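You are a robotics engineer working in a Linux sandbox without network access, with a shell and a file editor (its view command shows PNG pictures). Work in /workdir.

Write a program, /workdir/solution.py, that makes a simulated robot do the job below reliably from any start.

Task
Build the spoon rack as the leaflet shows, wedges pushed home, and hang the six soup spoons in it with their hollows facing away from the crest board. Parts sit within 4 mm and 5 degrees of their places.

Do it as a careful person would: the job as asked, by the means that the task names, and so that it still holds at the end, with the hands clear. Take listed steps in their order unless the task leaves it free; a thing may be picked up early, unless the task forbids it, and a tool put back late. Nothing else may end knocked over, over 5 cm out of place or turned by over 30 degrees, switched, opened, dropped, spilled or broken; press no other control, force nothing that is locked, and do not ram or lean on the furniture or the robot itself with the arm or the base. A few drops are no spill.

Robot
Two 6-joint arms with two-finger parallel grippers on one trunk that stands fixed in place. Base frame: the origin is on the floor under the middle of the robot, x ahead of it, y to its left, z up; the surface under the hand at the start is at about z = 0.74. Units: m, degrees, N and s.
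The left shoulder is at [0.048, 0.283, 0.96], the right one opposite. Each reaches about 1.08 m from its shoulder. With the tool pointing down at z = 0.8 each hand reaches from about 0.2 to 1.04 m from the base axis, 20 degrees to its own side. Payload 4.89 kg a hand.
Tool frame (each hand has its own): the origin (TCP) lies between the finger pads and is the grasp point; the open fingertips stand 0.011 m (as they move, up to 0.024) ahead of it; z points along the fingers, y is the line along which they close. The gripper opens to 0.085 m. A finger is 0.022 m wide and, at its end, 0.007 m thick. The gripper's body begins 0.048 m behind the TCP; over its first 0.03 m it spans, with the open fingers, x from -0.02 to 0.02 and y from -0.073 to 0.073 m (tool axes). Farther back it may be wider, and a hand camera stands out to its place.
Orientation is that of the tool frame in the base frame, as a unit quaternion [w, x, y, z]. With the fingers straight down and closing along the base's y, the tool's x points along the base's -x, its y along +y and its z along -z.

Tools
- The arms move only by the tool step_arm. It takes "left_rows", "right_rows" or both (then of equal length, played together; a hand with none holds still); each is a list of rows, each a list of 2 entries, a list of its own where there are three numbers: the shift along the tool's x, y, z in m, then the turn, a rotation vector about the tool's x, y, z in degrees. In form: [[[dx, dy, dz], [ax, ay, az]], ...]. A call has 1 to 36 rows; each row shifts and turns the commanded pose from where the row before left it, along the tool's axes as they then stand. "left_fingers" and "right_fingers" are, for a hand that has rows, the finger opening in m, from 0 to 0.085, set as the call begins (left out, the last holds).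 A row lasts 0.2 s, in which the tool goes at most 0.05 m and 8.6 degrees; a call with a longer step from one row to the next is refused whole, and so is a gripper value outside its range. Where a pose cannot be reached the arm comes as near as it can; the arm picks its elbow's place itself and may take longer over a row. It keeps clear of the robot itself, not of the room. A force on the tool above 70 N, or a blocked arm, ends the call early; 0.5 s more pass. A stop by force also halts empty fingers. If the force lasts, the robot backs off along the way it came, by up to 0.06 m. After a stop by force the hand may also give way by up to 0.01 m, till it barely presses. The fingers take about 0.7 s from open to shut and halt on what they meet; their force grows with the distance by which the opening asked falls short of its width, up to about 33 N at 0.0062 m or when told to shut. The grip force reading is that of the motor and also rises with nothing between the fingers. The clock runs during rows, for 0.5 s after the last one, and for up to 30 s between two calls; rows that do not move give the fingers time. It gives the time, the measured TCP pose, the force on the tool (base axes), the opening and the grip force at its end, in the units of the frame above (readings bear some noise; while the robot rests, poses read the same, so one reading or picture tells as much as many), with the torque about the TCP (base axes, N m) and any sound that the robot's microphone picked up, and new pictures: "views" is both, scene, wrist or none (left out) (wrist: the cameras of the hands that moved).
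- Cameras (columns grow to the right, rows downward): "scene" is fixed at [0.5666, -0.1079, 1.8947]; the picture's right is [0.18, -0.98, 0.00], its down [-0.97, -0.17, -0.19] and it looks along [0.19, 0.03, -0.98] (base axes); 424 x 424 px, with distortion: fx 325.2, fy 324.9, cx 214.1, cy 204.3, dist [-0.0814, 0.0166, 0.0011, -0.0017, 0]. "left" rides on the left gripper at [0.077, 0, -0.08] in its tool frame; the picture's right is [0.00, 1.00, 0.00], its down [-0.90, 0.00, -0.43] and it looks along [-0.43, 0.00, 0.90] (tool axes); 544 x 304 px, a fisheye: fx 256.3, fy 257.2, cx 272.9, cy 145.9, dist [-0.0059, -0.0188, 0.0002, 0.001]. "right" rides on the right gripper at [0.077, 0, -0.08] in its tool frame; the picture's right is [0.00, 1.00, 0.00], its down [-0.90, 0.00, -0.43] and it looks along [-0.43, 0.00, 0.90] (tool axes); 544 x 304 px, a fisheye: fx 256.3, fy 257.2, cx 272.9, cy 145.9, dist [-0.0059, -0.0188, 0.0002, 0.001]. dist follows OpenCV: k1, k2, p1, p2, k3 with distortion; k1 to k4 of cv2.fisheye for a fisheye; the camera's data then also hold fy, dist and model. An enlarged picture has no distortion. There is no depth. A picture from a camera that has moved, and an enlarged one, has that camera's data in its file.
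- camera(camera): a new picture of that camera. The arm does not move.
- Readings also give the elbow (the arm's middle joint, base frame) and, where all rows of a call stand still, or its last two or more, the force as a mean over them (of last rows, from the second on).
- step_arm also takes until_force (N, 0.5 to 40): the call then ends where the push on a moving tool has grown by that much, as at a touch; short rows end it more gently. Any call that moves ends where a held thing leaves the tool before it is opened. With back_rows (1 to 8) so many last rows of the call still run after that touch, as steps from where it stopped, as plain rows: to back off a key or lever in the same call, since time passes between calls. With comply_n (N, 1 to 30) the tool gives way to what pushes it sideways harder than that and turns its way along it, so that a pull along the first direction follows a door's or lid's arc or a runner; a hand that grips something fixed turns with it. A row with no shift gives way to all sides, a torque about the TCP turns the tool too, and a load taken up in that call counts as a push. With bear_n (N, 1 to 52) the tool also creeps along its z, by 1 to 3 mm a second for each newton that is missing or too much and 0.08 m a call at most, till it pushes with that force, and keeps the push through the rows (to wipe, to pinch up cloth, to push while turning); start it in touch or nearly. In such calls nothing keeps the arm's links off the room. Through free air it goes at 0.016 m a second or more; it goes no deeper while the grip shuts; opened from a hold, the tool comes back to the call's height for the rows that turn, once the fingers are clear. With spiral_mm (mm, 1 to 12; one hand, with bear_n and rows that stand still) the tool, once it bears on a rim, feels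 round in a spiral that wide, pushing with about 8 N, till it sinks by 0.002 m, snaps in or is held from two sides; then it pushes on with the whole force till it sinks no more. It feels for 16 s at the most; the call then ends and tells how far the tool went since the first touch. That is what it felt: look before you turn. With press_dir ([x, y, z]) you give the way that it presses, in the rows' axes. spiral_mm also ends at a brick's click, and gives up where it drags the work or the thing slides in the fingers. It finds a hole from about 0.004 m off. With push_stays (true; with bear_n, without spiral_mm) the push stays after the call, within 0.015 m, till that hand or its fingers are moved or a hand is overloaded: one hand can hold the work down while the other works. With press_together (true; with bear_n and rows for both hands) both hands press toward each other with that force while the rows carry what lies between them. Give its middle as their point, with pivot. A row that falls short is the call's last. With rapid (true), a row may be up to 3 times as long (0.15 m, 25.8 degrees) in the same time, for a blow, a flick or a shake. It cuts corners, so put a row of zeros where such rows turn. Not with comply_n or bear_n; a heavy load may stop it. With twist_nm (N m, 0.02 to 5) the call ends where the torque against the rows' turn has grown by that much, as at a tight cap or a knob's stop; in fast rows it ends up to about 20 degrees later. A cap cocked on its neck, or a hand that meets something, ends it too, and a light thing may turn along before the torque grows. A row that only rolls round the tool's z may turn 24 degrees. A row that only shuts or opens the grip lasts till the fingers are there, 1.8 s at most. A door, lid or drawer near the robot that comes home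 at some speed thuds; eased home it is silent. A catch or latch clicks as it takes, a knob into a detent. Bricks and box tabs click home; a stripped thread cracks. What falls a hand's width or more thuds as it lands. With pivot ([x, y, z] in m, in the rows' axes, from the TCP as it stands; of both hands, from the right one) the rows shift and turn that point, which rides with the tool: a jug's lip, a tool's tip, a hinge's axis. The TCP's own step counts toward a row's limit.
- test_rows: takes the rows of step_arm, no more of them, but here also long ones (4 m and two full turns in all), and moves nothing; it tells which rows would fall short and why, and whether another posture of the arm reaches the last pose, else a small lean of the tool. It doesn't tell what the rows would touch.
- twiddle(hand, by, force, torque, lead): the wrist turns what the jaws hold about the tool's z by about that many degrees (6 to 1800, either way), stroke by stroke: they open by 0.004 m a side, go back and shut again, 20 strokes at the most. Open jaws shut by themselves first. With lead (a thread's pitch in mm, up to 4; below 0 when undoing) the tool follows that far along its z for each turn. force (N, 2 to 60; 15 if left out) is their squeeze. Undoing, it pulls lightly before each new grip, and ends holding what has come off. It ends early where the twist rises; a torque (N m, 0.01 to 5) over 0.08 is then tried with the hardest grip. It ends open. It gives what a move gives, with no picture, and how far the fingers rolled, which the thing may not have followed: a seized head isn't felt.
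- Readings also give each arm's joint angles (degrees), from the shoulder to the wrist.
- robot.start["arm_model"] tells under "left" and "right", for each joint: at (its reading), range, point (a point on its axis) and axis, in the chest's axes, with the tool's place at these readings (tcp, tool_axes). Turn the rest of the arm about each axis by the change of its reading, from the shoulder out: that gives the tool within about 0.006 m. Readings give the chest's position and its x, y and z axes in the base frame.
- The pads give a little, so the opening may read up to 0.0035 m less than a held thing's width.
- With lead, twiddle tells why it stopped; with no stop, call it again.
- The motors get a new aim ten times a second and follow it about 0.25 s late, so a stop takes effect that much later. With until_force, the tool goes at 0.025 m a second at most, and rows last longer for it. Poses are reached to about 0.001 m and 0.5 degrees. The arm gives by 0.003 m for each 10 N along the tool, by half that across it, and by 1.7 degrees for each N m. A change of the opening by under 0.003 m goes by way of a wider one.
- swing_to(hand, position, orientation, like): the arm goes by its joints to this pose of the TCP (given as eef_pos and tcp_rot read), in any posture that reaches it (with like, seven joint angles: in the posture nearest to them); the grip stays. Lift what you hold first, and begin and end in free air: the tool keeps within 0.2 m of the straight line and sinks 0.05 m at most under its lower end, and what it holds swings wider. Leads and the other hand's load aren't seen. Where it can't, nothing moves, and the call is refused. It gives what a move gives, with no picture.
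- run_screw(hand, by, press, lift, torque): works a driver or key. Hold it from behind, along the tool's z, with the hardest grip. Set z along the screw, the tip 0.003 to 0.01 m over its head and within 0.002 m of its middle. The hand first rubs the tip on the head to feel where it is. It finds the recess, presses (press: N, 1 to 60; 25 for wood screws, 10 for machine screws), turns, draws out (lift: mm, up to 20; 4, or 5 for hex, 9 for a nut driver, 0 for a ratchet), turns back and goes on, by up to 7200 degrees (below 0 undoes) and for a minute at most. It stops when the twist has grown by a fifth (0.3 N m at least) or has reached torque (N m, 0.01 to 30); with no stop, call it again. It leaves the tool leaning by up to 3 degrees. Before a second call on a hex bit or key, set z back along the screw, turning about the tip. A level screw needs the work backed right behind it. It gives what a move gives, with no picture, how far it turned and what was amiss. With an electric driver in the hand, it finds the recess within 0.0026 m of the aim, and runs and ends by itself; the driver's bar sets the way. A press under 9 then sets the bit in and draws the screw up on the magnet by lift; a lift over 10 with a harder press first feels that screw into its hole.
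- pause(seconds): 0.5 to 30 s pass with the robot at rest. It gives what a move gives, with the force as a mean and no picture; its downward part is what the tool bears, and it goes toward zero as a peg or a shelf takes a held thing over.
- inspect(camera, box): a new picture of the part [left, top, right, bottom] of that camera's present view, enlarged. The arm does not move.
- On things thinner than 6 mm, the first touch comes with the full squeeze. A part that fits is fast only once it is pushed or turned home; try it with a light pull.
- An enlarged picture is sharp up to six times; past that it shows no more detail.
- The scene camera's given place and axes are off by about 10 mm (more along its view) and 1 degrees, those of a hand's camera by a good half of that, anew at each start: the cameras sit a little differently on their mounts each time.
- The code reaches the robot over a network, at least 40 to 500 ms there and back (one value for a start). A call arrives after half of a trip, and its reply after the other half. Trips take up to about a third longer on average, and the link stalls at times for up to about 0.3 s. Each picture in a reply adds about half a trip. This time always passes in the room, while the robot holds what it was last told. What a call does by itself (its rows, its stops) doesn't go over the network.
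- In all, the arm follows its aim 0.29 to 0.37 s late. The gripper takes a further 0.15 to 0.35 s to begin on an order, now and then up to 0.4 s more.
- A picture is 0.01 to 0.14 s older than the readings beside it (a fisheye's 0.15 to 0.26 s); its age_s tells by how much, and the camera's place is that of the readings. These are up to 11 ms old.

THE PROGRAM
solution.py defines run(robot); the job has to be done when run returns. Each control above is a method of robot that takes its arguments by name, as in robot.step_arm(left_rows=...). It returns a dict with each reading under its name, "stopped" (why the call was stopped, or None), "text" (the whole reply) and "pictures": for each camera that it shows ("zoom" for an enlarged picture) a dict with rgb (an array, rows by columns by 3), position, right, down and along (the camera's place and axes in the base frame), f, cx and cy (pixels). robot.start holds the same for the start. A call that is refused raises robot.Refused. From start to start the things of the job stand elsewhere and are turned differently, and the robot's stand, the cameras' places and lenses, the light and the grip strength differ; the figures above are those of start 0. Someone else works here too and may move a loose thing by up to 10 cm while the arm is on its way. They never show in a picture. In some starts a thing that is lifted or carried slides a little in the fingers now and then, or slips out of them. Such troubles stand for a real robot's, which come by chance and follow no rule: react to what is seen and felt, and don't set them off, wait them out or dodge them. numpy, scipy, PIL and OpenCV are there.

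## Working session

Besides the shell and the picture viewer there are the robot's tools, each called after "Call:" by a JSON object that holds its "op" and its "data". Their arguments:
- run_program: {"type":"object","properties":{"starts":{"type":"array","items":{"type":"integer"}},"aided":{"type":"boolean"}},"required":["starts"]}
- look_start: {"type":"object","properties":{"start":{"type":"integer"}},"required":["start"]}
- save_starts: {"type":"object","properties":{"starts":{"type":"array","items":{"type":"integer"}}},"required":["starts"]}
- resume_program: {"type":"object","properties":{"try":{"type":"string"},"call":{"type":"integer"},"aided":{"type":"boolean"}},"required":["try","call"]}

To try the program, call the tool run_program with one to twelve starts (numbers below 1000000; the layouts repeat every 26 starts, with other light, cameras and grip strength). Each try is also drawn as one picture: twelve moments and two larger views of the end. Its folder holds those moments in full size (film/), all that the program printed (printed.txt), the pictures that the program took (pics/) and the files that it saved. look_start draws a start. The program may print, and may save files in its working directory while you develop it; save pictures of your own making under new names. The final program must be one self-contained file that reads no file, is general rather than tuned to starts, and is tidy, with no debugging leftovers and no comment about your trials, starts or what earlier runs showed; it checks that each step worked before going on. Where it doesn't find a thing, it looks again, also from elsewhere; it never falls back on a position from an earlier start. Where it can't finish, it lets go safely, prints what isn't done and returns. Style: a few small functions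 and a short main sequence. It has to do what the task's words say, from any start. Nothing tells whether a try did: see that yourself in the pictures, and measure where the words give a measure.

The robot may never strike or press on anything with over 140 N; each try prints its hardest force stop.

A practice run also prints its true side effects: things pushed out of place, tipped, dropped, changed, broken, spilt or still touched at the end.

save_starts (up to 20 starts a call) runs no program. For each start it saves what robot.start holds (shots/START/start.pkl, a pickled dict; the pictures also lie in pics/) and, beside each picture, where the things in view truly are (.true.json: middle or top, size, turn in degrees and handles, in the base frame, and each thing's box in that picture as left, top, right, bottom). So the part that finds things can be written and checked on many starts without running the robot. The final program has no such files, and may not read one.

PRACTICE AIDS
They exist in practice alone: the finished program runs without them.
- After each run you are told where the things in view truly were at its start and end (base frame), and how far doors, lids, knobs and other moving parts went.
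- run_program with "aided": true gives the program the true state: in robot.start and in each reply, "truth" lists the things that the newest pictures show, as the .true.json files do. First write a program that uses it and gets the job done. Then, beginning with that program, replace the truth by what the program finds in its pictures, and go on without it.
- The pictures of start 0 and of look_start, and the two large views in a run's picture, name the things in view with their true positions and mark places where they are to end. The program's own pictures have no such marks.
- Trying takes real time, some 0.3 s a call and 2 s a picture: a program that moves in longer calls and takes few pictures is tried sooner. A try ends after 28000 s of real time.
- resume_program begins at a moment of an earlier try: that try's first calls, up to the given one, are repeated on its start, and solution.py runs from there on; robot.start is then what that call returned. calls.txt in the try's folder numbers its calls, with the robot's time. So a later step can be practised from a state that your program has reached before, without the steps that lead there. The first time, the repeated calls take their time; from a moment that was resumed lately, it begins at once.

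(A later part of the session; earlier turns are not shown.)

Call:
{"op": "run_program", "data": {"starts": [59,55,34,37,38,40,43,45,46,47,49,50], "aided": true}}

```text
start 59: the program ran to its end; ended at 2030 s after 679 calls; force stops 0; side effects: none; picture: runs/020_start59/film.png
truly, at the start (base frame, m): rack foot middle [0.945, -0.023, 0.751], turned -87.0 degrees; rack side middle [0.887, 0.18, 0.852], turned -90.0 degrees; rack side middle [0.887, 0.26, 0.852], turned -90.0 degrees; rack shelf middle [0.689, -0.053, 0.76], turned -94.0 degrees; wedge middle [0.82, 0.049, 0.746], turned -95.0 degrees; wedge middle [1.066, 0.082, 0.746], turned 54.0 degrees; rack shelf middle [0.764, -0.059, 0.76], turned -94.0 degrees; wedge middle [0.773, 0.227, 0.746], turned -76.0 degrees; wedge middle [0.928, 0.412, 0.746], turned -24.0 degrees; crest board middle [0.885, 0.34, 0.791], turned 0.0 degrees; short cherry soup spoon middle [0.926, -0.243, 0.76], turned 1.0 degrees; short cherry soup spoon middle [0.797, -0.52, 0.746], turned 153.0 degrees; short cherry soup spoon middle [0.936, -0.347, 0.76], turned 9.0 degrees; long ash soup spoon middle [0.742, -0.26, 0.76], turned 0.0 degrees; long ash soup spoon middle [0.742, -0.338, 0.76], turned 0.0 degrees; long ash soup spoon middle [0.743, -0.416, 0.76], turned 0.0 degrees
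truly, at the end (base frame, m): rack foot middle [0.886, -0.076, 0.751], turned -87.0 degrees; rack side middle [0.893, -0.176, 0.847], turned -87.0 degrees; rack side middle [0.883, 0.024, 0.847], turned -87.0 degrees; rack shelf middle [0.9, -0.075, 0.906], turned -87.0 degrees; wedge middle [0.851, -0.177, 0.868], turned -87.0 degrees; wedge middle [0.895, 0.024, 0.918], turned 94.0 degrees; rack shelf middle [0.847, -0.078, 0.856], turned -87.0 degrees; wedge middle [0.841, 0.021, 0.868], turned 93.0 degrees; wedge middle [0.905, -0.174, 0.918], turned -87.0 degrees; crest board middle [0.942, -0.073, 0.956], turned -87.0 degrees; short cherry soup spoon middle [0.849, -0.133, 0.861], turned -11.0 degrees; short cherry soup spoon middle [0.845, -0.078, 0.861], turned 11.0 degrees; short cherry soup spoon middle [0.844, -0.023, 0.86], turned 0.0 degrees; long ash soup spoon middle [0.901, -0.13, 0.906], turned 74.0 degrees; long ash soup spoon middle [0.895, -0.02, 0.906], turned 130.0 degrees; long ash soup spoon middle [0.899, -0.075, 0.906], turned -124.0 degrees
the rack is built and the spoons hang in it

start 55: the program ran to its end; ended at 2318 s after 749 calls; force stops 0; side effects: none; picture: runs/020_start55/film.png
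truly, at the start (base frame, m): rack foot middle [0.844, -0.026, 0.751], turned -89.0 degrees; rack side middle [0.813, 0.168, 0.852], turned -105.0 degrees; rack side middle [0.833, 0.246, 0.852], turned -105.0 degrees; rack shelf middle [0.627, -0.044, 0.76], turned 97.0 degrees; wedge middle [0.709, 0.423, 0.746], turned 4.0 degrees; wedge middle [1.065, 0.081, 0.746], turned 69.0 degrees; rack shelf middle [0.714, -0.051, 0.76], turned -94.0 degrees; wedge middle [0.618, 0.263, 0.746], turned -69.0 degrees; wedge middle [0.715, 0.156, 0.746], turned -82.0 degrees; crest board middle [0.851, 0.324, 0.791], turned -15.0 degrees; short cherry soup spoon middle [0.902, -0.198, 0.746], turned 9.0 degrees; short cherry soup spoon middle [0.959, -0.311, 0.746], turned -81.0 degrees; short cherry soup spoon middle [0.729, -0.325, 0.755], turned -9.0 degrees; long ash soup spoon middle [0.676, -0.232, 0.759], turned 0.0 degrees; long ash soup spoon middle [0.818, -0.506, 0.746], turned -164.0 degrees; long ash soup spoon middle [0.708, -0.418, 0.76], turned 0.0 degrees
truly, at the end (base frame, m): rack foot middle [0.837, -0.081, 0.751], turned -89.0 degrees; rack side middle [0.839, -0.181, 0.847], turned -89.0 degrees; rack side middle [0.838, 0.019, 0.847], turned -89.0 degrees; rack shelf middle [0.851, -0.081, 0.906], turned 90.0 degrees; wedge middle [0.851, -0.18, 0.918], turned -89.0 degrees; wedge middle [1.067, 0.084, 0.746], turned 74.0 degrees; rack shelf middle [0.797, -0.082, 0.856], turned -90.0 degrees; wedge middle [0.796, 0.017, 0.868], turned 91.0 degrees; wedge middle [0.797, -0.181, 0.868], turned -90.0 degrees; crest board middle [0.893, -0.08, 0.956], turned -90.0 degrees; short cherry soup spoon middle [0.796, -0.027, 0.86], turned 16.0 degrees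; short cherry soup spoon middle [0.797, -0.082, 0.861], turned 2.0 degrees; short cherry soup spoon middle [0.796, -0.137, 0.86], turned 17.0 degrees; long ash soup spoon middle [0.851, -0.136, 0.906], turned 69.0 degrees; long ash soup spoon middle [0.849, -0.081, 0.906], turned -156.0 degrees; long ash soup spoon middle [0.849, -0.026, 0.906], turned -23.0 degrees
the rack is built and the spoons hang in it

start 34: the program ran to its end; ended at 1810 s after 644 calls; force stops 0; side effects: none; picture: runs/020_start34/film.png
truly, at the start (base frame, m): rack foot middle [0.855, -0.03, 0.751], turned -90.0 degrees; rack side middle [0.874, 0.151, 0.852], turned -81.0 degrees; rack side middle [0.861, 0.23, 0.852], turned -81.0 degrees; rack shelf middle [0.655, -0.047, 0.76], turned -88.0 degrees; wedge middle [0.667, 0.115, 0.746], turned 15.0 degrees; wedge middle [0.776, 0.432, 0.746], turned 6.0 degrees; rack shelf middle [0.722, -0.006, 0.76], turned 96.0 degrees; wedge middle [0.892, 0.435, 0.746], turned 97.0 degrees; wedge middle [0.632, 0.188, 0.746], turned 35.0 degrees; crest board middle [0.847, 0.309, 0.791], turned 9.0 degrees; short cherry soup spoon middle [0.888, -0.225, 0.761], turned -142.0 degrees; short cherry soup spoon middle [0.833, -0.505, 0.746], turned 32.0 degrees; short cherry soup spoon middle [0.882, -0.399, 0.76], turned 0.0 degrees; long ash soup spoon middle [0.684, -0.239, 0.76], turned 1.0 degrees; long ash soup spoon middle [0.684, -0.317, 0.76], turned 1.0 degrees; long ash soup spoon middle [0.661, -0.417, 0.758], turned 165.0 degrees
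truly, at the end (base frame, m): rack foot middle [0.855, -0.031, 0.751], turned -90.0 degrees; rack side middle [0.857, -0.131, 0.847], turned -90.0 degrees; rack side middle [0.857, 0.069, 0.847], turned -90.0 degrees; rack shelf middle [0.869, -0.031, 0.906], turned -90.0 degrees; wedge middle [0.815, 0.07, 0.868], turned 86.0 degrees; wedge middle [0.869, -0.13, 0.918], turned -90.0 degrees; rack shelf middle [0.816, -0.031, 0.856], turned 90.0 degrees; wedge middle [0.869, 0.068, 0.918], turned 90.0 degrees; wedge middle [0.815, -0.13, 0.868], turned -90.0 degrees; crest board middle [0.911, -0.031, 0.956], turned -90.0 degrees; short cherry soup spoon middle [0.815, -0.086, 0.861], turned -12.0 degrees; short cherry soup spoon middle [0.815, -0.031, 0.861], turned 3.0 degrees; short cherry soup spoon middle [0.815, 0.024, 0.861], turned -9.0 degrees; long ash soup spoon middle [0.867, -0.086, 0.906], turned 180.0 degrees; long ash soup spoon middle [0.868, 0.024, 0.906], turned 164.0 degrees; long ash soup spoon middle [0.867, -0.031, 0.907], turned 158.0 degrees
the rack is built and the spoons hang in it

start 37: the program ran to its end; ended at 1718 s after 556 calls; force stops 0; side effects: none; picture: runs/020_start37/film.png
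truly, at the start (base frame, m): rack foot middle [0.859, -0.027, 0.751], turned -92.0 degrees; rack side middle [0.759, 0.17, 0.852], turned -102.0 degrees; rack side middle [0.776, 0.248, 0.852], turned -102.0 degrees; rack shelf middle [0.657, -0.027, 0.76], turned -91.0 degrees; wedge middle [0.617, 0.295, 0.746], turned 68.0 degrees; wedge middle [0.682, 0.437, 0.746], turned 3.0 degrees; rack shelf middle [0.732, -0.028, 0.76], turned -91.0 degrees; wedge middle [0.648, 0.222, 0.746], turned -78.0 degrees; wedge middle [0.993, 0.227, 0.746], turned 100.0 degrees; crest board middle [0.791, 0.326, 0.791], turned -12.0 degrees; short cherry soup spoon middle [0.904, -0.26, 0.757], turned 57.0 degrees; short cherry soup spoon middle [0.916, -0.357, 0.76], turned 12.0 degrees; short cherry soup spoon middle [0.955, -0.474, 0.751], turned 103.0 degrees; long ash soup spoon middle [0.708, -0.226, 0.76], turned -13.0 degrees; long ash soup spoon middle [0.703, -0.33, 0.76], turned 155.0 degrees; long ash soup spoon middle [0.734, -0.487, 0.746], turned 13.0 degrees
truly, at the end (base frame, m): rack foot middle [0.859, -0.027, 0.751], turned -92.0 degrees; rack side middle [0.859, -0.127, 0.847], turned -92.0 degrees; rack side middle [0.864, 0.073, 0.847], turned -91.0 degrees; rack shelf middle [0.873, -0.027, 0.906], turned -91.0 degrees; wedge middle [0.817, -0.125, 0.868], turned -92.0 degrees; wedge middle [0.871, -0.126, 0.918], turned -92.0 degrees; rack shelf middle [0.82, -0.026, 0.856], turned -91.0 degrees; wedge middle [0.876, 0.072, 0.918], turned 89.0 degrees; wedge middle [0.822, 0.073, 0.868], turned 89.0 degrees; crest board middle [0.915, -0.028, 0.956], turned -92.0 degrees; short cherry soup spoon middle [0.82, 0.029, 0.86], turned 3.0 degrees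; short cherry soup spoon middle [0.819, -0.081, 0.86], turned -6.0 degrees; short cherry soup spoon middle [0.819, -0.026, 0.861], turned -7.0 degrees; long ash soup spoon middle [0.871, -0.082, 0.906], turned 178.0 degrees; long ash soup spoon middle [0.874, 0.028, 0.906], turned 10.0 degrees; long ash soup spoon middle [0.871, -0.028, 0.906], turned 116.0 degrees
the rack is built and the spoons hang in it

start 38: the program ran to its end; ended at 1736 s after 581 calls; force stops 0; side effects: none; picture: runs/020_start38/film.png
truly, at the start (base frame, m): rack foot middle [0.849, 0.008, 0.751], turned -98.0 degrees; rack side middle [0.899, 0.202, 0.852], turned -97.0 degrees; rack side middle [0.909, 0.282, 0.852], turned -97.0 degrees; rack shelf middle [0.63, -0.043, 0.76], turned -90.0 degrees; wedge middle [0.775, 0.188, 0.746], turned -113.0 degrees; wedge middle [0.763, 0.307, 0.746], turned 174.0 degrees; rack shelf middle [0.705, -0.043, 0.76], turned -90.0 degrees; wedge middle [0.681, 0.346, 0.746], turned -121.0 degrees; wedge middle [0.765, 0.454, 0.746], turned 86.0 degrees; crest board middle [0.916, 0.362, 0.791], turned -7.0 degrees; short cherry soup spoon middle [0.878, -0.229, 0.76], turned 10.0 degrees; short cherry soup spoon middle [0.891, -0.306, 0.76], turned 10.0 degrees; short cherry soup spoon middle [0.94, -0.442, 0.755], turned 75.0 degrees; long ash soup spoon middle [0.722, -0.515, 0.746], turned 18.0 degrees; long ash soup spoon middle [0.675, -0.292, 0.759], turned -56.0 degrees; long ash soup spoon middle [0.718, -0.416, 0.76], turned 2.0 degrees
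truly, at the end (base frame, m): rack foot middle [0.828, 0.017, 0.751], turned -84.0 degrees; rack side middle [0.841, -0.082, 0.847], turned -84.0 degrees; rack side middle [0.819, 0.117, 0.847], turned -84.0 degrees; rack shelf middle [0.841, 0.019, 0.906], turned -84.0 degrees; wedge middle [0.831, 0.117, 0.918], turned 96.0 degrees; wedge middle [0.777, 0.111, 0.869], turned 96.0 degrees; rack shelf middle [0.788, 0.013, 0.856], turned -84.0 degrees; wedge middle [0.799, -0.086, 0.868], turned -84.0 degrees; wedge middle [0.853, -0.08, 0.918], turned -84.0 degrees; crest board middle [0.883, 0.023, 0.956], turned -84.0 degrees; short cherry soup spoon middle [0.792, -0.042, 0.86], turned 5.0 degrees; short cherry soup spoon middle [0.782, 0.067, 0.86], turned 7.0 degrees; short cherry soup spoon middle [0.788, 0.013, 0.861], turned -3.0 degrees; long ash soup spoon middle [0.84, 0.019, 0.906], turned 173.0 degrees; long ash soup spoon middle [0.847, -0.036, 0.906], turned -173.0 degrees; long ash soup spoon middle [0.833, 0.073, 0.907], turned 13.0 degrees
the rack is built and the spoons hang in it

start 40: the program ran to its end; ended at 1953 s after 637 calls; force stops 0; side effects: none; picture: runs/020_start40/film.png
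truly, at the start (base frame, m): rack foot middle [0.855, -0.113, 0.751], turned -95.0 degrees; rack side middle [0.898, 0.142, 0.852], turned -97.0 degrees; rack side middle [0.908, 0.221, 0.852], turned -97.0 degrees; rack shelf middle [0.643, -0.063, 0.76], turned -97.0 degrees; wedge middle [0.663, 0.135, 0.746], turned 83.0 degrees; wedge middle [0.884, 0.367, 0.746], turned -7.0 degrees; rack shelf middle [0.718, -0.072, 0.76], turned -97.0 degrees; wedge middle [0.756, 0.204, 0.746], turned -44.0 degrees; wedge middle [0.653, 0.388, 0.746], turned -115.0 degrees; crest board middle [0.915, 0.301, 0.791], turned -7.0 degrees; short cherry soup spoon middle [0.776, -0.567, 0.746], turned 156.0 degrees; short cherry soup spoon middle [0.93, -0.412, 0.76], turned -7.0 degrees; short cherry soup spoon middle [0.938, -0.529, 0.751], turned -74.0 degrees; long ash soup spoon middle [0.889, -0.309, 0.76], turned 168.0 degrees; long ash soup spoon middle [0.75, -0.389, 0.76], turned -7.0 degrees; long ash soup spoon middle [0.74, -0.467, 0.76], turned -7.0 degrees
truly, at the end (base frame, m): rack foot middle [0.851, -0.062, 0.751], turned -83.0 degrees; rack side middle [0.866, -0.161, 0.847], turned -83.0 degrees; rack side middle [0.841, 0.037, 0.847], turned -83.0 degrees; rack shelf middle [0.865, -0.061, 0.906], turned -83.0 degrees; wedge middle [0.853, 0.037, 0.918], turned 97.0 degrees; wedge middle [0.878, -0.159, 0.918], turned -83.0 degrees; rack shelf middle [0.811, -0.067, 0.856], turned -83.0 degrees; wedge middle [0.8, 0.031, 0.868], turned 97.0 degrees; wedge middle [0.824, -0.166, 0.868], turned -83.0 degrees; crest board middle [0.907, -0.056, 0.956], turned -83.0 degrees; short cherry soup spoon middle [0.81, -0.068, 0.86], turned -4.0 degrees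; short cherry soup spoon middle [0.819, -0.122, 0.86], turned -13.0 degrees; short cherry soup spoon middle [0.805, -0.013, 0.86], turned 12.0 degrees; long ash soup spoon middle [0.863, -0.061, 0.906], turned 116.0 degrees; long ash soup spoon middle [0.87, -0.116, 0.906], turned 83.0 degrees; long ash soup spoon middle [0.858, -0.006, 0.906], turned -177.0 degrees
the rack is built and the spoons hang in it

start 43: the program ran to its end; ended at 2761 s after 928 calls; force stops 0; side effects: none; picture: runs/020_start43/film.png
truly, at the start (base frame, m): rack foot middle [0.875, -0.043, 0.751], turned -72.0 degrees; rack side middle [0.912, 0.216, 0.852], turned -111.0 degrees; rack side middle [0.94, 0.291, 0.852], turned -111.0 degrees; rack shelf middle [0.626, -0.036, 0.76], turned -91.0 degrees; wedge middle [0.723, 0.425, 0.746], turned -12.0 degrees; wedge middle [0.744, 0.301, 0.746], turned 59.0 degrees; rack shelf middle [0.701, -0.038, 0.76], turned -91.0 degrees; wedge middle [0.702, 0.147, 0.746], turned 109.0 degrees; wedge middle [0.653, 0.289, 0.746], turned -35.0 degrees; crest board middle [0.968, 0.366, 0.791], turned -21.0 degrees; short cherry soup spoon middle [0.773, -0.486, 0.746], turned -171.0 degrees; short cherry soup spoon middle [0.942, -0.276, 0.76], turned -179.0 degrees; short cherry soup spoon middle [0.901, -0.489, 0.746], turned -78.0 degrees; long ash soup spoon middle [0.687, -0.249, 0.76], turned 5.0 degrees; long ash soup spoon middle [0.693, -0.327, 0.76], turned 5.0 degrees; long ash soup spoon middle [0.7, -0.405, 0.76], turned 5.0 degrees
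truly, at the end (base frame, m): rack foot middle [0.839, -0.008, 0.751], turned -80.0 degrees; rack side middle [0.858, -0.106, 0.847], turned -80.0 degrees; rack side middle [0.824, 0.09, 0.847], turned -80.0 degrees; rack shelf middle [0.852, -0.006, 0.906], turned -80.0 degrees; wedge middle [0.87, -0.103, 0.918], turned -80.0 degrees; wedge middle [0.782, 0.083, 0.868], turned 100.0 degrees; rack shelf middle [0.8, -0.015, 0.856], turned -80.0 degrees; wedge middle [0.836, 0.091, 0.918], turned 100.0 degrees; wedge middle [0.817, -0.113, 0.868], turned -80.0 degrees; crest board middle [0.894, 0.001, 0.956], turned -80.0 degrees; short cherry soup spoon middle [0.799, -0.015, 0.86], turned 29.0 degrees; short cherry soup spoon middle [0.809, -0.07, 0.861], turned 12.0 degrees; short cherry soup spoon middle [0.79, 0.039, 0.861], turned 10.0 degrees; long ash soup spoon middle [0.862, -0.06, 0.906], turned -172.0 degrees; long ash soup spoon middle [0.84, 0.047, 0.906], turned 57.0 degrees; long ash soup spoon middle [0.85, -0.006, 0.906], turned -105.0 degrees
the rack is built and the spoons hang in it

start 45: the program ran to its end; ended at 2072 s after 706 calls; force stops 0; side effects: none; picture: runs/020_start45/film.png
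truly, at the start (base frame, m): rack foot middle [0.871, -0.041, 0.751], turned -95.0 degrees; rack side middle [0.837, 0.18, 0.852], turned -90.0 degrees; rack side middle [0.837, 0.26, 0.852], turned -90.0 degrees; rack shelf middle [0.653, -0.055, 0.76], turned -85.0 degrees; wedge middle [0.668, 0.328, 0.746], turned 76.0 degrees; wedge middle [0.716, 0.444, 0.746], turned -80.0 degrees; rack shelf middle [0.728, -0.049, 0.76], turned -85.0 degrees; wedge middle [0.874, 0.433, 0.746], turned 68.0 degrees; wedge middle [0.999, 0.192, 0.746], turned 85.0 degrees; crest board middle [0.835, 0.34, 0.791], turned 0.0 degrees; short cherry soup spoon middle [0.92, -0.265, 0.76], turned 0.0 degrees; short cherry soup spoon middle [0.921, -0.343, 0.76], turned 0.0 degrees; short cherry soup spoon middle [0.905, -0.456, 0.757], turned -162.0 degrees; long ash soup spoon middle [0.713, -0.271, 0.76], turned -2.0 degrees; long ash soup spoon middle [0.699, -0.375, 0.76], turned -167.0 degrees; long ash soup spoon middle [0.671, -0.469, 0.746], turned -12.0 degrees
truly, at the end (base frame, m): rack foot middle [0.841, -0.001, 0.751], turned -84.0 degrees; rack side middle [0.854, -0.1, 0.847], turned -84.0 degrees; rack side middle [0.832, 0.099, 0.847], turned -84.0 degrees; rack shelf middle [0.854, 0.001, 0.906], turned -84.0 degrees; wedge middle [0.79, 0.093, 0.868], turned 97.0 degrees; wedge middle [0.812, -0.104, 0.868], turned -84.0 degrees; rack shelf middle [0.801, -0.005, 0.856], turned -83.0 degrees; wedge middle [0.866, -0.098, 0.918], turned -83.0 degrees; wedge middle [0.844, 0.098, 0.918], turned 96.0 degrees; crest board middle [0.897, 0.005, 0.956], turned -84.0 degrees; short cherry soup spoon middle [0.806, -0.06, 0.86], turned 20.0 degrees; short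 cherry soup spoon middle [0.794, 0.049, 0.86], turned 21.0 degrees; short cherry soup spoon middle [0.8, -0.005, 0.861], turned 12.0 degrees; long ash soup spoon middle [0.859, -0.054, 0.906], turned 164.0 degrees; long ash soup spoon middle [0.846, 0.055, 0.906], turned -94.0 degrees; long ash soup spoon middle [0.852, 0.0, 0.906], turned 176.0 degrees
the rack is built and the spoons hang in it

start 46: the program ran to its end; ended at 2659 s after 799 calls; force stops 0; side effects: none; picture: runs/020_start46/film.png
truly, at the start (base frame, m): rack foot middle [0.908, -0.041, 0.751], turned -89.0 degrees; rack side middle [0.873, 0.154, 0.852], turned -91.0 degrees; rack side middle [0.875, 0.234, 0.852], turned -91.0 degrees; rack shelf middle [0.684, -0.099, 0.76], turned -95.0 degrees; wedge middle [0.749, 0.108, 0.746], turned 37.0 degrees; wedge middle [0.721, 0.173, 0.746], turned 28.0 degrees; rack shelf middle [0.759, -0.106, 0.76], turned -95.0 degrees; wedge middle [0.684, 0.331, 0.746], turned -127.0 degrees; wedge middle [0.777, 0.398, 0.746], turned -177.0 degrees; crest board middle [0.875, 0.314, 0.791], turned -1.0 degrees; short cherry soup spoon middle [0.847, -0.269, 0.746], turned 103.0 degrees; short cherry soup spoon middle [0.921, -0.387, 0.76], turned -1.0 degrees; short cherry soup spoon middle [0.903, -0.499, 0.752], turned 82.0 degrees; long ash soup spoon middle [0.753, -0.485, 0.76], turned 5.0 degrees; long ash soup spoon middle [0.712, -0.354, 0.76], turned 121.0 degrees; long ash soup spoon middle [0.756, -0.565, 0.746], turned -173.0 degrees
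truly, at the end (base frame, m): rack foot middle [0.887, -0.031, 0.751], turned -87.0 degrees; rack side middle [0.895, -0.131, 0.847], turned -86.0 degrees; rack side middle [0.882, 0.069, 0.847], turned -87.0 degrees; rack shelf middle [0.9, -0.03, 0.906], turned -87.0 degrees; wedge middle [0.895, 0.069, 0.918], turned 94.0 degrees; wedge middle [0.841, 0.066, 0.868], turned 93.0 degrees; rack shelf middle [0.847, -0.033, 0.856], turned -86.0 degrees; wedge middle [0.853, -0.133, 0.868], turned -87.0 degrees; wedge middle [0.907, -0.13, 0.918], turned -85.0 degrees; crest board middle [0.942, -0.027, 0.956], turned -86.0 degrees; short cherry soup spoon middle [0.847, -0.033, 0.86], turned 129.0 degrees; short cherry soup spoon middle [0.85, -0.088, 0.861], turned 13.0 degrees; short cherry soup spoon middle [0.843, 0.021, 0.86], turned 14.0 degrees; long ash soup spoon middle [0.894, 0.024, 0.906], turned 50.0 degrees; long ash soup spoon middle [0.902, -0.085, 0.906], turned -85.0 degrees; long ash soup spoon middle [0.899, -0.031, 0.906], turned -173.0 degrees
the rack is built and the spoons hang in it

start 47: the program ran to its end; ended at 2060 s after 624 calls; force stops 0; side effects: none; picture: runs/020_start47/film.png
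truly, at the start (base frame, m): rack foot middle [0.869, -0.016, 0.751], turned -88.0 degrees; rack side middle [0.956, 0.191, 0.852], turned -63.0 degrees; rack side middle [0.92, 0.262, 0.852], turned -63.0 degrees; rack shelf middle [0.643, 0.024, 0.76], turned -96.0 degrees; wedge middle [0.764, 0.225, 0.746], turned 148.0 degrees; wedge middle [0.637, 0.264, 0.746], turned -71.0 degrees; rack shelf middle [0.736, -0.026, 0.76], turned -90.0 degrees; wedge middle [0.725, 0.409, 0.746], turned -2.0 degrees; wedge middle [0.738, 0.155, 0.746], turned 124.0 degrees; crest board middle [0.882, 0.333, 0.791], turned 27.0 degrees; short cherry soup spoon middle [0.884, -0.208, 0.746], turned -168.0 degrees; short cherry soup spoon middle [0.892, -0.35, 0.76], turned 3.0 degrees; short cherry soup spoon middle [0.915, -0.474, 0.754], turned -104.0 degrees; long ash soup spoon middle [0.721, -0.294, 0.76], turned -4.0 degrees; long ash soup spoon middle [0.716, -0.372, 0.76], turned -4.0 degrees; long ash soup spoon middle [0.726, -0.468, 0.76], turned 13.0 degrees
truly, at the end (base frame, m): rack foot middle [0.868, -0.016, 0.751], turned -89.0 degrees; rack side middle [0.872, -0.116, 0.847], turned -89.0 degrees; rack side middle [0.868, 0.084, 0.847], turned -89.0 degrees; rack shelf middle [0.882, -0.016, 0.906], turned -89.0 degrees; wedge middle [0.88, 0.084, 0.918], turned 90.0 degrees; wedge middle [0.83, -0.116, 0.868], turned -89.0 degrees; rack shelf middle [0.829, -0.017, 0.856], turned -89.0 degrees; wedge middle [0.884, -0.115, 0.918], turned -89.0 degrees; wedge middle [0.826, 0.082, 0.868], turned 92.0 degrees; crest board middle [0.925, -0.014, 0.956], turned -89.0 degrees; short cherry soup spoon middle [0.827, 0.038, 0.86], turned 2.0 degrees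; short cherry soup spoon middle [0.828, -0.072, 0.86], turned 4.0 degrees; short cherry soup spoon middle [0.829, -0.017, 0.861], turned 1.0 degrees; long ash soup spoon middle [0.881, -0.071, 0.906], turned 143.0 degrees; long ash soup spoon middle [0.88, 0.039, 0.906], turned 140.0 degrees; long ash soup spoon middle [0.88, -0.016, 0.906], turned 148.0 degrees
the rack is built and the spoons hang in it

start 49: the program ran to its end; ended at 2308 s after 710 calls; force stops 0; side effects: none; picture: runs/020_start49/film.png
truly, at the start (base frame, m): rack foot middle [0.917, -0.109, 0.751], turned -75.0 degrees; rack side middle [0.996, 0.131, 0.852], turned -63.0 degrees; rack side middle [0.96, 0.203, 0.852], turned -63.0 degrees; rack shelf middle [0.694, -0.08, 0.76], turned -90.0 degrees; wedge middle [0.799, 0.117, 0.746], turned -155.0 degrees; wedge middle [0.837, 0.444, 0.746], turned -49.0 degrees; rack shelf middle [0.769, -0.08, 0.76], turned -90.0 degrees; wedge middle [0.732, 0.117, 0.746], turned 109.0 degrees; wedge middle [0.736, 0.342, 0.746], turned -113.0 degrees; crest board middle [0.921, 0.273, 0.791], turned 27.0 degrees; short cherry soup spoon middle [0.924, -0.365, 0.76], turned -3.0 degrees; short cherry soup spoon middle [0.758, -0.557, 0.746], turned 0.0 degrees; short cherry soup spoon middle [0.955, -0.558, 0.751], turned 89.0 degrees; long ash soup spoon middle [0.746, -0.303, 0.76], turned -2.0 degrees; long ash soup spoon middle [0.744, -0.381, 0.76], turned -2.0 degrees; long ash soup spoon middle [0.742, -0.459, 0.76], turned -2.0 degrees
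truly, at the end (base frame, m): rack foot middle [0.887, -0.058, 0.751], turned -94.0 degrees; rack side middle [0.882, -0.158, 0.847], turned -94.0 degrees; rack side middle [0.896, 0.041, 0.847], turned -94.0 degrees; rack shelf middle [0.9, -0.059, 0.906], turned -94.0 degrees; wedge middle [0.84, -0.155, 0.868], turned -94.0 degrees; wedge middle [0.894, -0.158, 0.918], turned -94.0 degrees; rack shelf middle [0.848, -0.056, 0.856], turned -94.0 degrees; wedge middle [0.854, 0.043, 0.868], turned 86.0 degrees; wedge middle [0.907, 0.04, 0.918], turned 83.0 degrees; crest board middle [0.943, -0.063, 0.956], turned 86.0 degrees; short cherry soup spoon middle [0.852, -0.001, 0.86], turned 2.0 degrees; short cherry soup spoon middle [0.846, -0.056, 0.861], turned -5.0 degrees; short cherry soup spoon middle [0.844, -0.11, 0.861], turned -3.0 degrees; long ash soup spoon middle [0.895, -0.114, 0.906], turned -169.0 degrees; long ash soup spoon middle [0.898, -0.059, 0.906], turned -142.0 degrees; long ash soup spoon middle [0.903, -0.004, 0.906], turned -1.0 degrees
the rack is built and the spoons hang in it

start 50: the program ran to its end; ended at 2801 s after 917 calls; force stops 0; side effects: none; picture: runs/020_start50/film.png
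truly, at the start (base frame, m): rack foot middle [0.869, -0.018, 0.751], turned -92.0 degrees; rack side middle [0.957, 0.17, 0.852], turned -86.0 degrees; rack side middle [0.952, 0.25, 0.852], turned -86.0 degrees; rack shelf middle [0.662, -0.058, 0.76], turned -95.0 degrees; wedge middle [0.726, 0.165, 0.746], turned -44.0 degrees; wedge middle [0.762, 0.477, 0.746], turned 80.0 degrees; rack shelf middle [0.737, -0.064, 0.76], turned -95.0 degrees; wedge middle [0.662, 0.146, 0.746], turned 62.0 degrees; wedge middle [0.767, 0.318, 0.746], turned -45.0 degrees; crest board middle [0.945, 0.329, 0.791], turned 4.0 degrees; short cherry soup spoon middle [0.923, -0.221, 0.757], turned 18.0 degrees; short cherry soup spoon middle [0.914, -0.328, 0.76], turned -5.0 degrees; short cherry soup spoon middle [0.936, -0.499, 0.746], turned 172.0 degrees; long ash soup spoon middle [0.708, -0.262, 0.76], turned 0.0 degrees; long ash soup spoon middle [0.698, -0.501, 0.746], turned -177.0 degrees; long ash soup spoon middle [0.7, -0.379, 0.76], turned 160.0 degrees
truly, at the end (base frame, m): rack foot middle [0.869, -0.02, 0.751], turned -92.0 degrees; rack side middle [0.868, -0.12, 0.847], turned -92.0 degrees; rack side middle [0.873, 0.08, 0.847], turned -92.0 degrees; rack shelf middle [0.882, -0.02, 0.906], turned -92.0 degrees; wedge middle [0.831, 0.081, 0.868], turned 88.0 degrees; wedge middle [0.885, 0.079, 0.918], turned 87.0 degrees; rack shelf middle [0.829, -0.018, 0.856], turned -92.0 degrees; wedge middle [0.826, -0.118, 0.868], turned -92.0 degrees; wedge middle [0.88, -0.12, 0.918], turned -92.0 degrees; crest board middle [0.925, -0.022, 0.956], turned -92.0 degrees; short cherry soup spoon middle [0.828, -0.019, 0.86], turned 11.0 degrees; short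 cherry soup spoon middle [0.826, -0.073, 0.86], turned -1.0 degrees; short cherry soup spoon middle [0.83, 0.036, 0.86], turned 5.0 degrees; long ash soup spoon middle [0.878, -0.075, 0.906], turned 3.0 degrees; long ash soup spoon middle [0.881, -0.019, 0.906], turned -147.0 degrees; long ash soup spoon middle [0.884, 0.035, 0.906], turned -179.0 degrees
the rack is built and the spoons hang in it
```

```bash
cd /workdir
python dev/sum.py 020 | cut -c1-900
```

```text
34 t=1810  0:L30 1:L10g+ 2:R0 3:R20+(rev) 4:[wedge is not where it was](rev) 4:R10 5:L10 6:L0>R0 7:L10 8:L50 9:R0 10:R0 11:L40 12:R20>L10 13:R10++ 14:R32t>R20^^ end cpu453
    we [(99.0, 0), (101.0, 0), (99.0, 1), (99.0, 1)] sp [(144, 4), (144, 3), (145, 2), (99, -8), (99, -9), (99, -9)]
37 t=1718  0:R20 1:L10 2:R0 3:R20(rev) 4:L0>R20 5:L40 6:L0>R10 7:L20 8:L60 9:R0 10:R10 11:R32t>L10 12:R0>R10 13:R16b>L10 14:R24>R20 end cpu423
    we [(99.4, 0), (98.6, 0), (98.5, 0), (99.5, 0)] sp [(144, 4), (144, -1), (144, 1), (98, -6), (98, -8), (99, -9)]
38 t=1736 L16> 0:L20 1:L0 2:L0 3:L10(rev) 4:[wedge is not where it was](rev) 4:R40 5:L40 6:L0>R10 7:L12>L0 8:L30 9:R10+ 10:R10 11:R40t>L10 12:R10++ 13:R10++ 14:R20 end cpu485
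    we [(99.4, 0), (98.8, 1), (99.1, 1), (99.1, 0)] sp [(144, 4), (145, -4), (144, 1), (98, -4), (98, -5), (99, -11)]
40 t=1953 L16> 0:L40 1:L10 2:R0 3:R20(rev) 4:R40 5:L20 6:L0>R0 7:L10 8:L40 9:R0+ 10:R0 11:R10 12:R0>L10 13:R16>[fingers did not get hold of short ](rev) 13:R16>L10 14:R40t>L20 end cpu471
    we [(99.9, 1), (98.5, 0), (99.6, 1), (98.0, 0)] sp [(144, 0), (144, 4), (144, 1), (98, -7), (98, -7), (98, -8)]
43 t=2761 L16> 0:L30 1:L10 2:L0[shelf slipped out of left hand](rev) 2:L0+ 3:L20(rev) 4:R20+[wedge is not in its place](rev) 4:L0>R40^ 5:L40^ 6:L0>R20 7:R90>[wedge slipped out of right hand](rev) 7:R90>R78>L0[wedge is not in its place](rev) 7:L24>L0 8:L30 9:R0 10:R0 11:R10[long slipped out of right hand](rev) 11:R10 12:R0>R10 13:R16>[short slipped out of right hand](rev) 13:R10 14:R32t>R10++ end cpu828
    we [(99.6, 0), (99.5, 0), (98.9, 0), (98.0, 180)] sp [(144, 4), (144, 0), (144, 2), (99, -7), (99, -8), (98, -3)]
45 t=2072 R16> 0:L20 1:L0 2:L0 3:L20(rev) 4:L0>R50 5:L40 6:L0>R10 7:L24>L0 8:L40 9:R0 10:R10 11:R33>L10 12:R0>L10 13:R0>L10 14:{rake}[no grip brings short nearer to its pla](rev) 14:R16t>[short slipped out of right hand](rev) 14:R24>L20 end cpu573
    we [(99.4, 1), (98.8, 1), (97.2, 1), (99.1, 1), (98.1, 0)] sp [(144, 2), (144, 0), (144, 2), (144, 3), (98, -8), (98, -6), (99, -11)]
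46 t=2658 R40>R16> 0:R40g++ 1:L10 2:L20 3:L40(rev) 4:R40^ 5:L40^ 6:[wedge is not where it was](rev) 6:R30 7:L0>L20 8:L60 9:R0 10:R12t>L0[long slipped out of left hand](rev) 10:L0 11:R52t>L10 12:R0>[short slipped out of right hand](rev) 12:R0>L10 13:R16>[short slipped out of right hand](rev) 13:L10 14:R52t>L20++++++++ end cpu646
    we [(100.1, 0), (99.3, 0), (99.9, 0), (99.4, 0)] sp [(144, 0), (144, -1), (144, 0), (144, 2), (99, -6), (98, -4), (98, 0)]
47 t=2060  0:L30 1:L10 2:R0 3:R30(rev) 4:R40 5:L40 6:L0>R20 7:L30 8:L50 9:R0 10:R0 11:R24t>L10 12:R10++ 13:R12>[fingers did not get hold of short ](rev) 13:R12>[fingers did not get hold of short ](rev) 13:R16>L10 14:R32tb>[short slipped out of right hand](rev) 14:R20 end cpu551
    we [(99.3, 0), (98.7, 1), (99.3, 0), (99.8, 0)] sp [(144, 1), (144, 0), (144, 1), (144, 2), (98, -3), (98, -8), (99, -10)]
49 t=2308 L16> 0:L40 1:L20 2:R10 3:R30(rev) 4:R40^ 5:L40^^ 6:[wedge is not where it was](rev) 6:L0>R10 7:L0>L50 8:R50 9:R0 10:R0[long slipped out of right hand](rev) 10:R0 11:L130>[long is not where it was](rev) 11:L10 12:R40 13:R0>L10 14:R48t>L20 end cpu608
    we [(100.0, 0), (98.5, 0), (99.3, 0), (99.2, 0)] sp [(144, 2), (144, -2), (144, 2), (144, 2), (144, -2), (99, -15), (98, -8), (99, -8)]
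50 t=2800  0:L30 1:L10 2:R0 3:R30(rev) 4:R10 5:L10 6:L0>[wedge has been moved](rev) 6:L0>R10[wedge slipped out of right hand](rev) 6:R10 7:L0>L20 8:L60g+ 9:R10 10:L40++++++++++[a long did not go in](rev) 10:L0 11:R52t>L10 12:R0>L10 13:R40t>[fingers did not get hold of short ](rev) 13:R40>[short slipped out of right hand](rev) 13:R12t>[fingers did not get hold of short ](rev) 13:R48t>L10 14:[short is not where it was](rev) 14:R0>[short slipped out of right hand](rev) 14:R20 end cpu859
    we [(99.4, 0), (99.6, 0), (99.6, 0), (98.5, 0), (99.5, 0)] sp [(144, -2), (144, 5), (144, 5), (98, -6), (98, -5), (98, -8)]
55 t=2318 R10>R16> 0:R30 1:L10g+ 2:R0 3:R10(rev) 4:R20 5:L40^ 6:L10>R10 7:{rake}[no grip brings wedge nearer to its pla](rev) 7:{rake}[no grip brings wedge nearer to its pla](rev) 7:{rake}[no grip brings wedge nearer to its pla](rev) 7:{rake}[no grip brings wedge nearer to its pla][SKIPPED a wedge](rev) 8:L50 9:R0 10:R0 11:R40t>L10 12:R10++ 13:L10 14:{rake}[no grip brings short nearer to its pla](rev) 14:R16t>R20 end cpu679
    we [(99.3, 0), (98.7, 1), (99.2, 0)] sp [(144, 0), (144, 0), (144, 1), (98, -6), (98, -7), (99, -11)]
59 t=2030 R0>L0>R16>L16> 0:R50 1:L10 2:R0 3:R30++(rev) 4:R40^ 5:L20 6:L0>R20 7:L40t>L30 8:L60 9:R0 10:R0 11:R32>L10 12:L10 13:R0>L10 14:R40t>L20 end cpu470
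    we [(99.0, 1), (99.2, 0), (98.9, 1), (99.4, 0)] sp [(144, 0), (144, 1), (144, 2), (99, -10), (98, -8), (99, -9)]
```

```bash
cd /workdir; ls; wc src/*.py
```

```text
dev
pics
runs
shots
solution.py
src
start0
tmp
   116    475   3598 src/10_geometry.py
   174   1396  10326 src/20_shapes.py
   253   1752  14419 src/30_vision.py
    86    851   5215 src/40_arms.py
   261   1732  14462 src/50_hands.py
    31    255   1988 src/55_views.py
   356   2857  20931 src/60_plans.py
   220   1514  11713 src/70_survey.py
   394   2272  18402 src/80_tasks.py
    13     32    406 src/90_main.py
  1904  13136 101460 total
```

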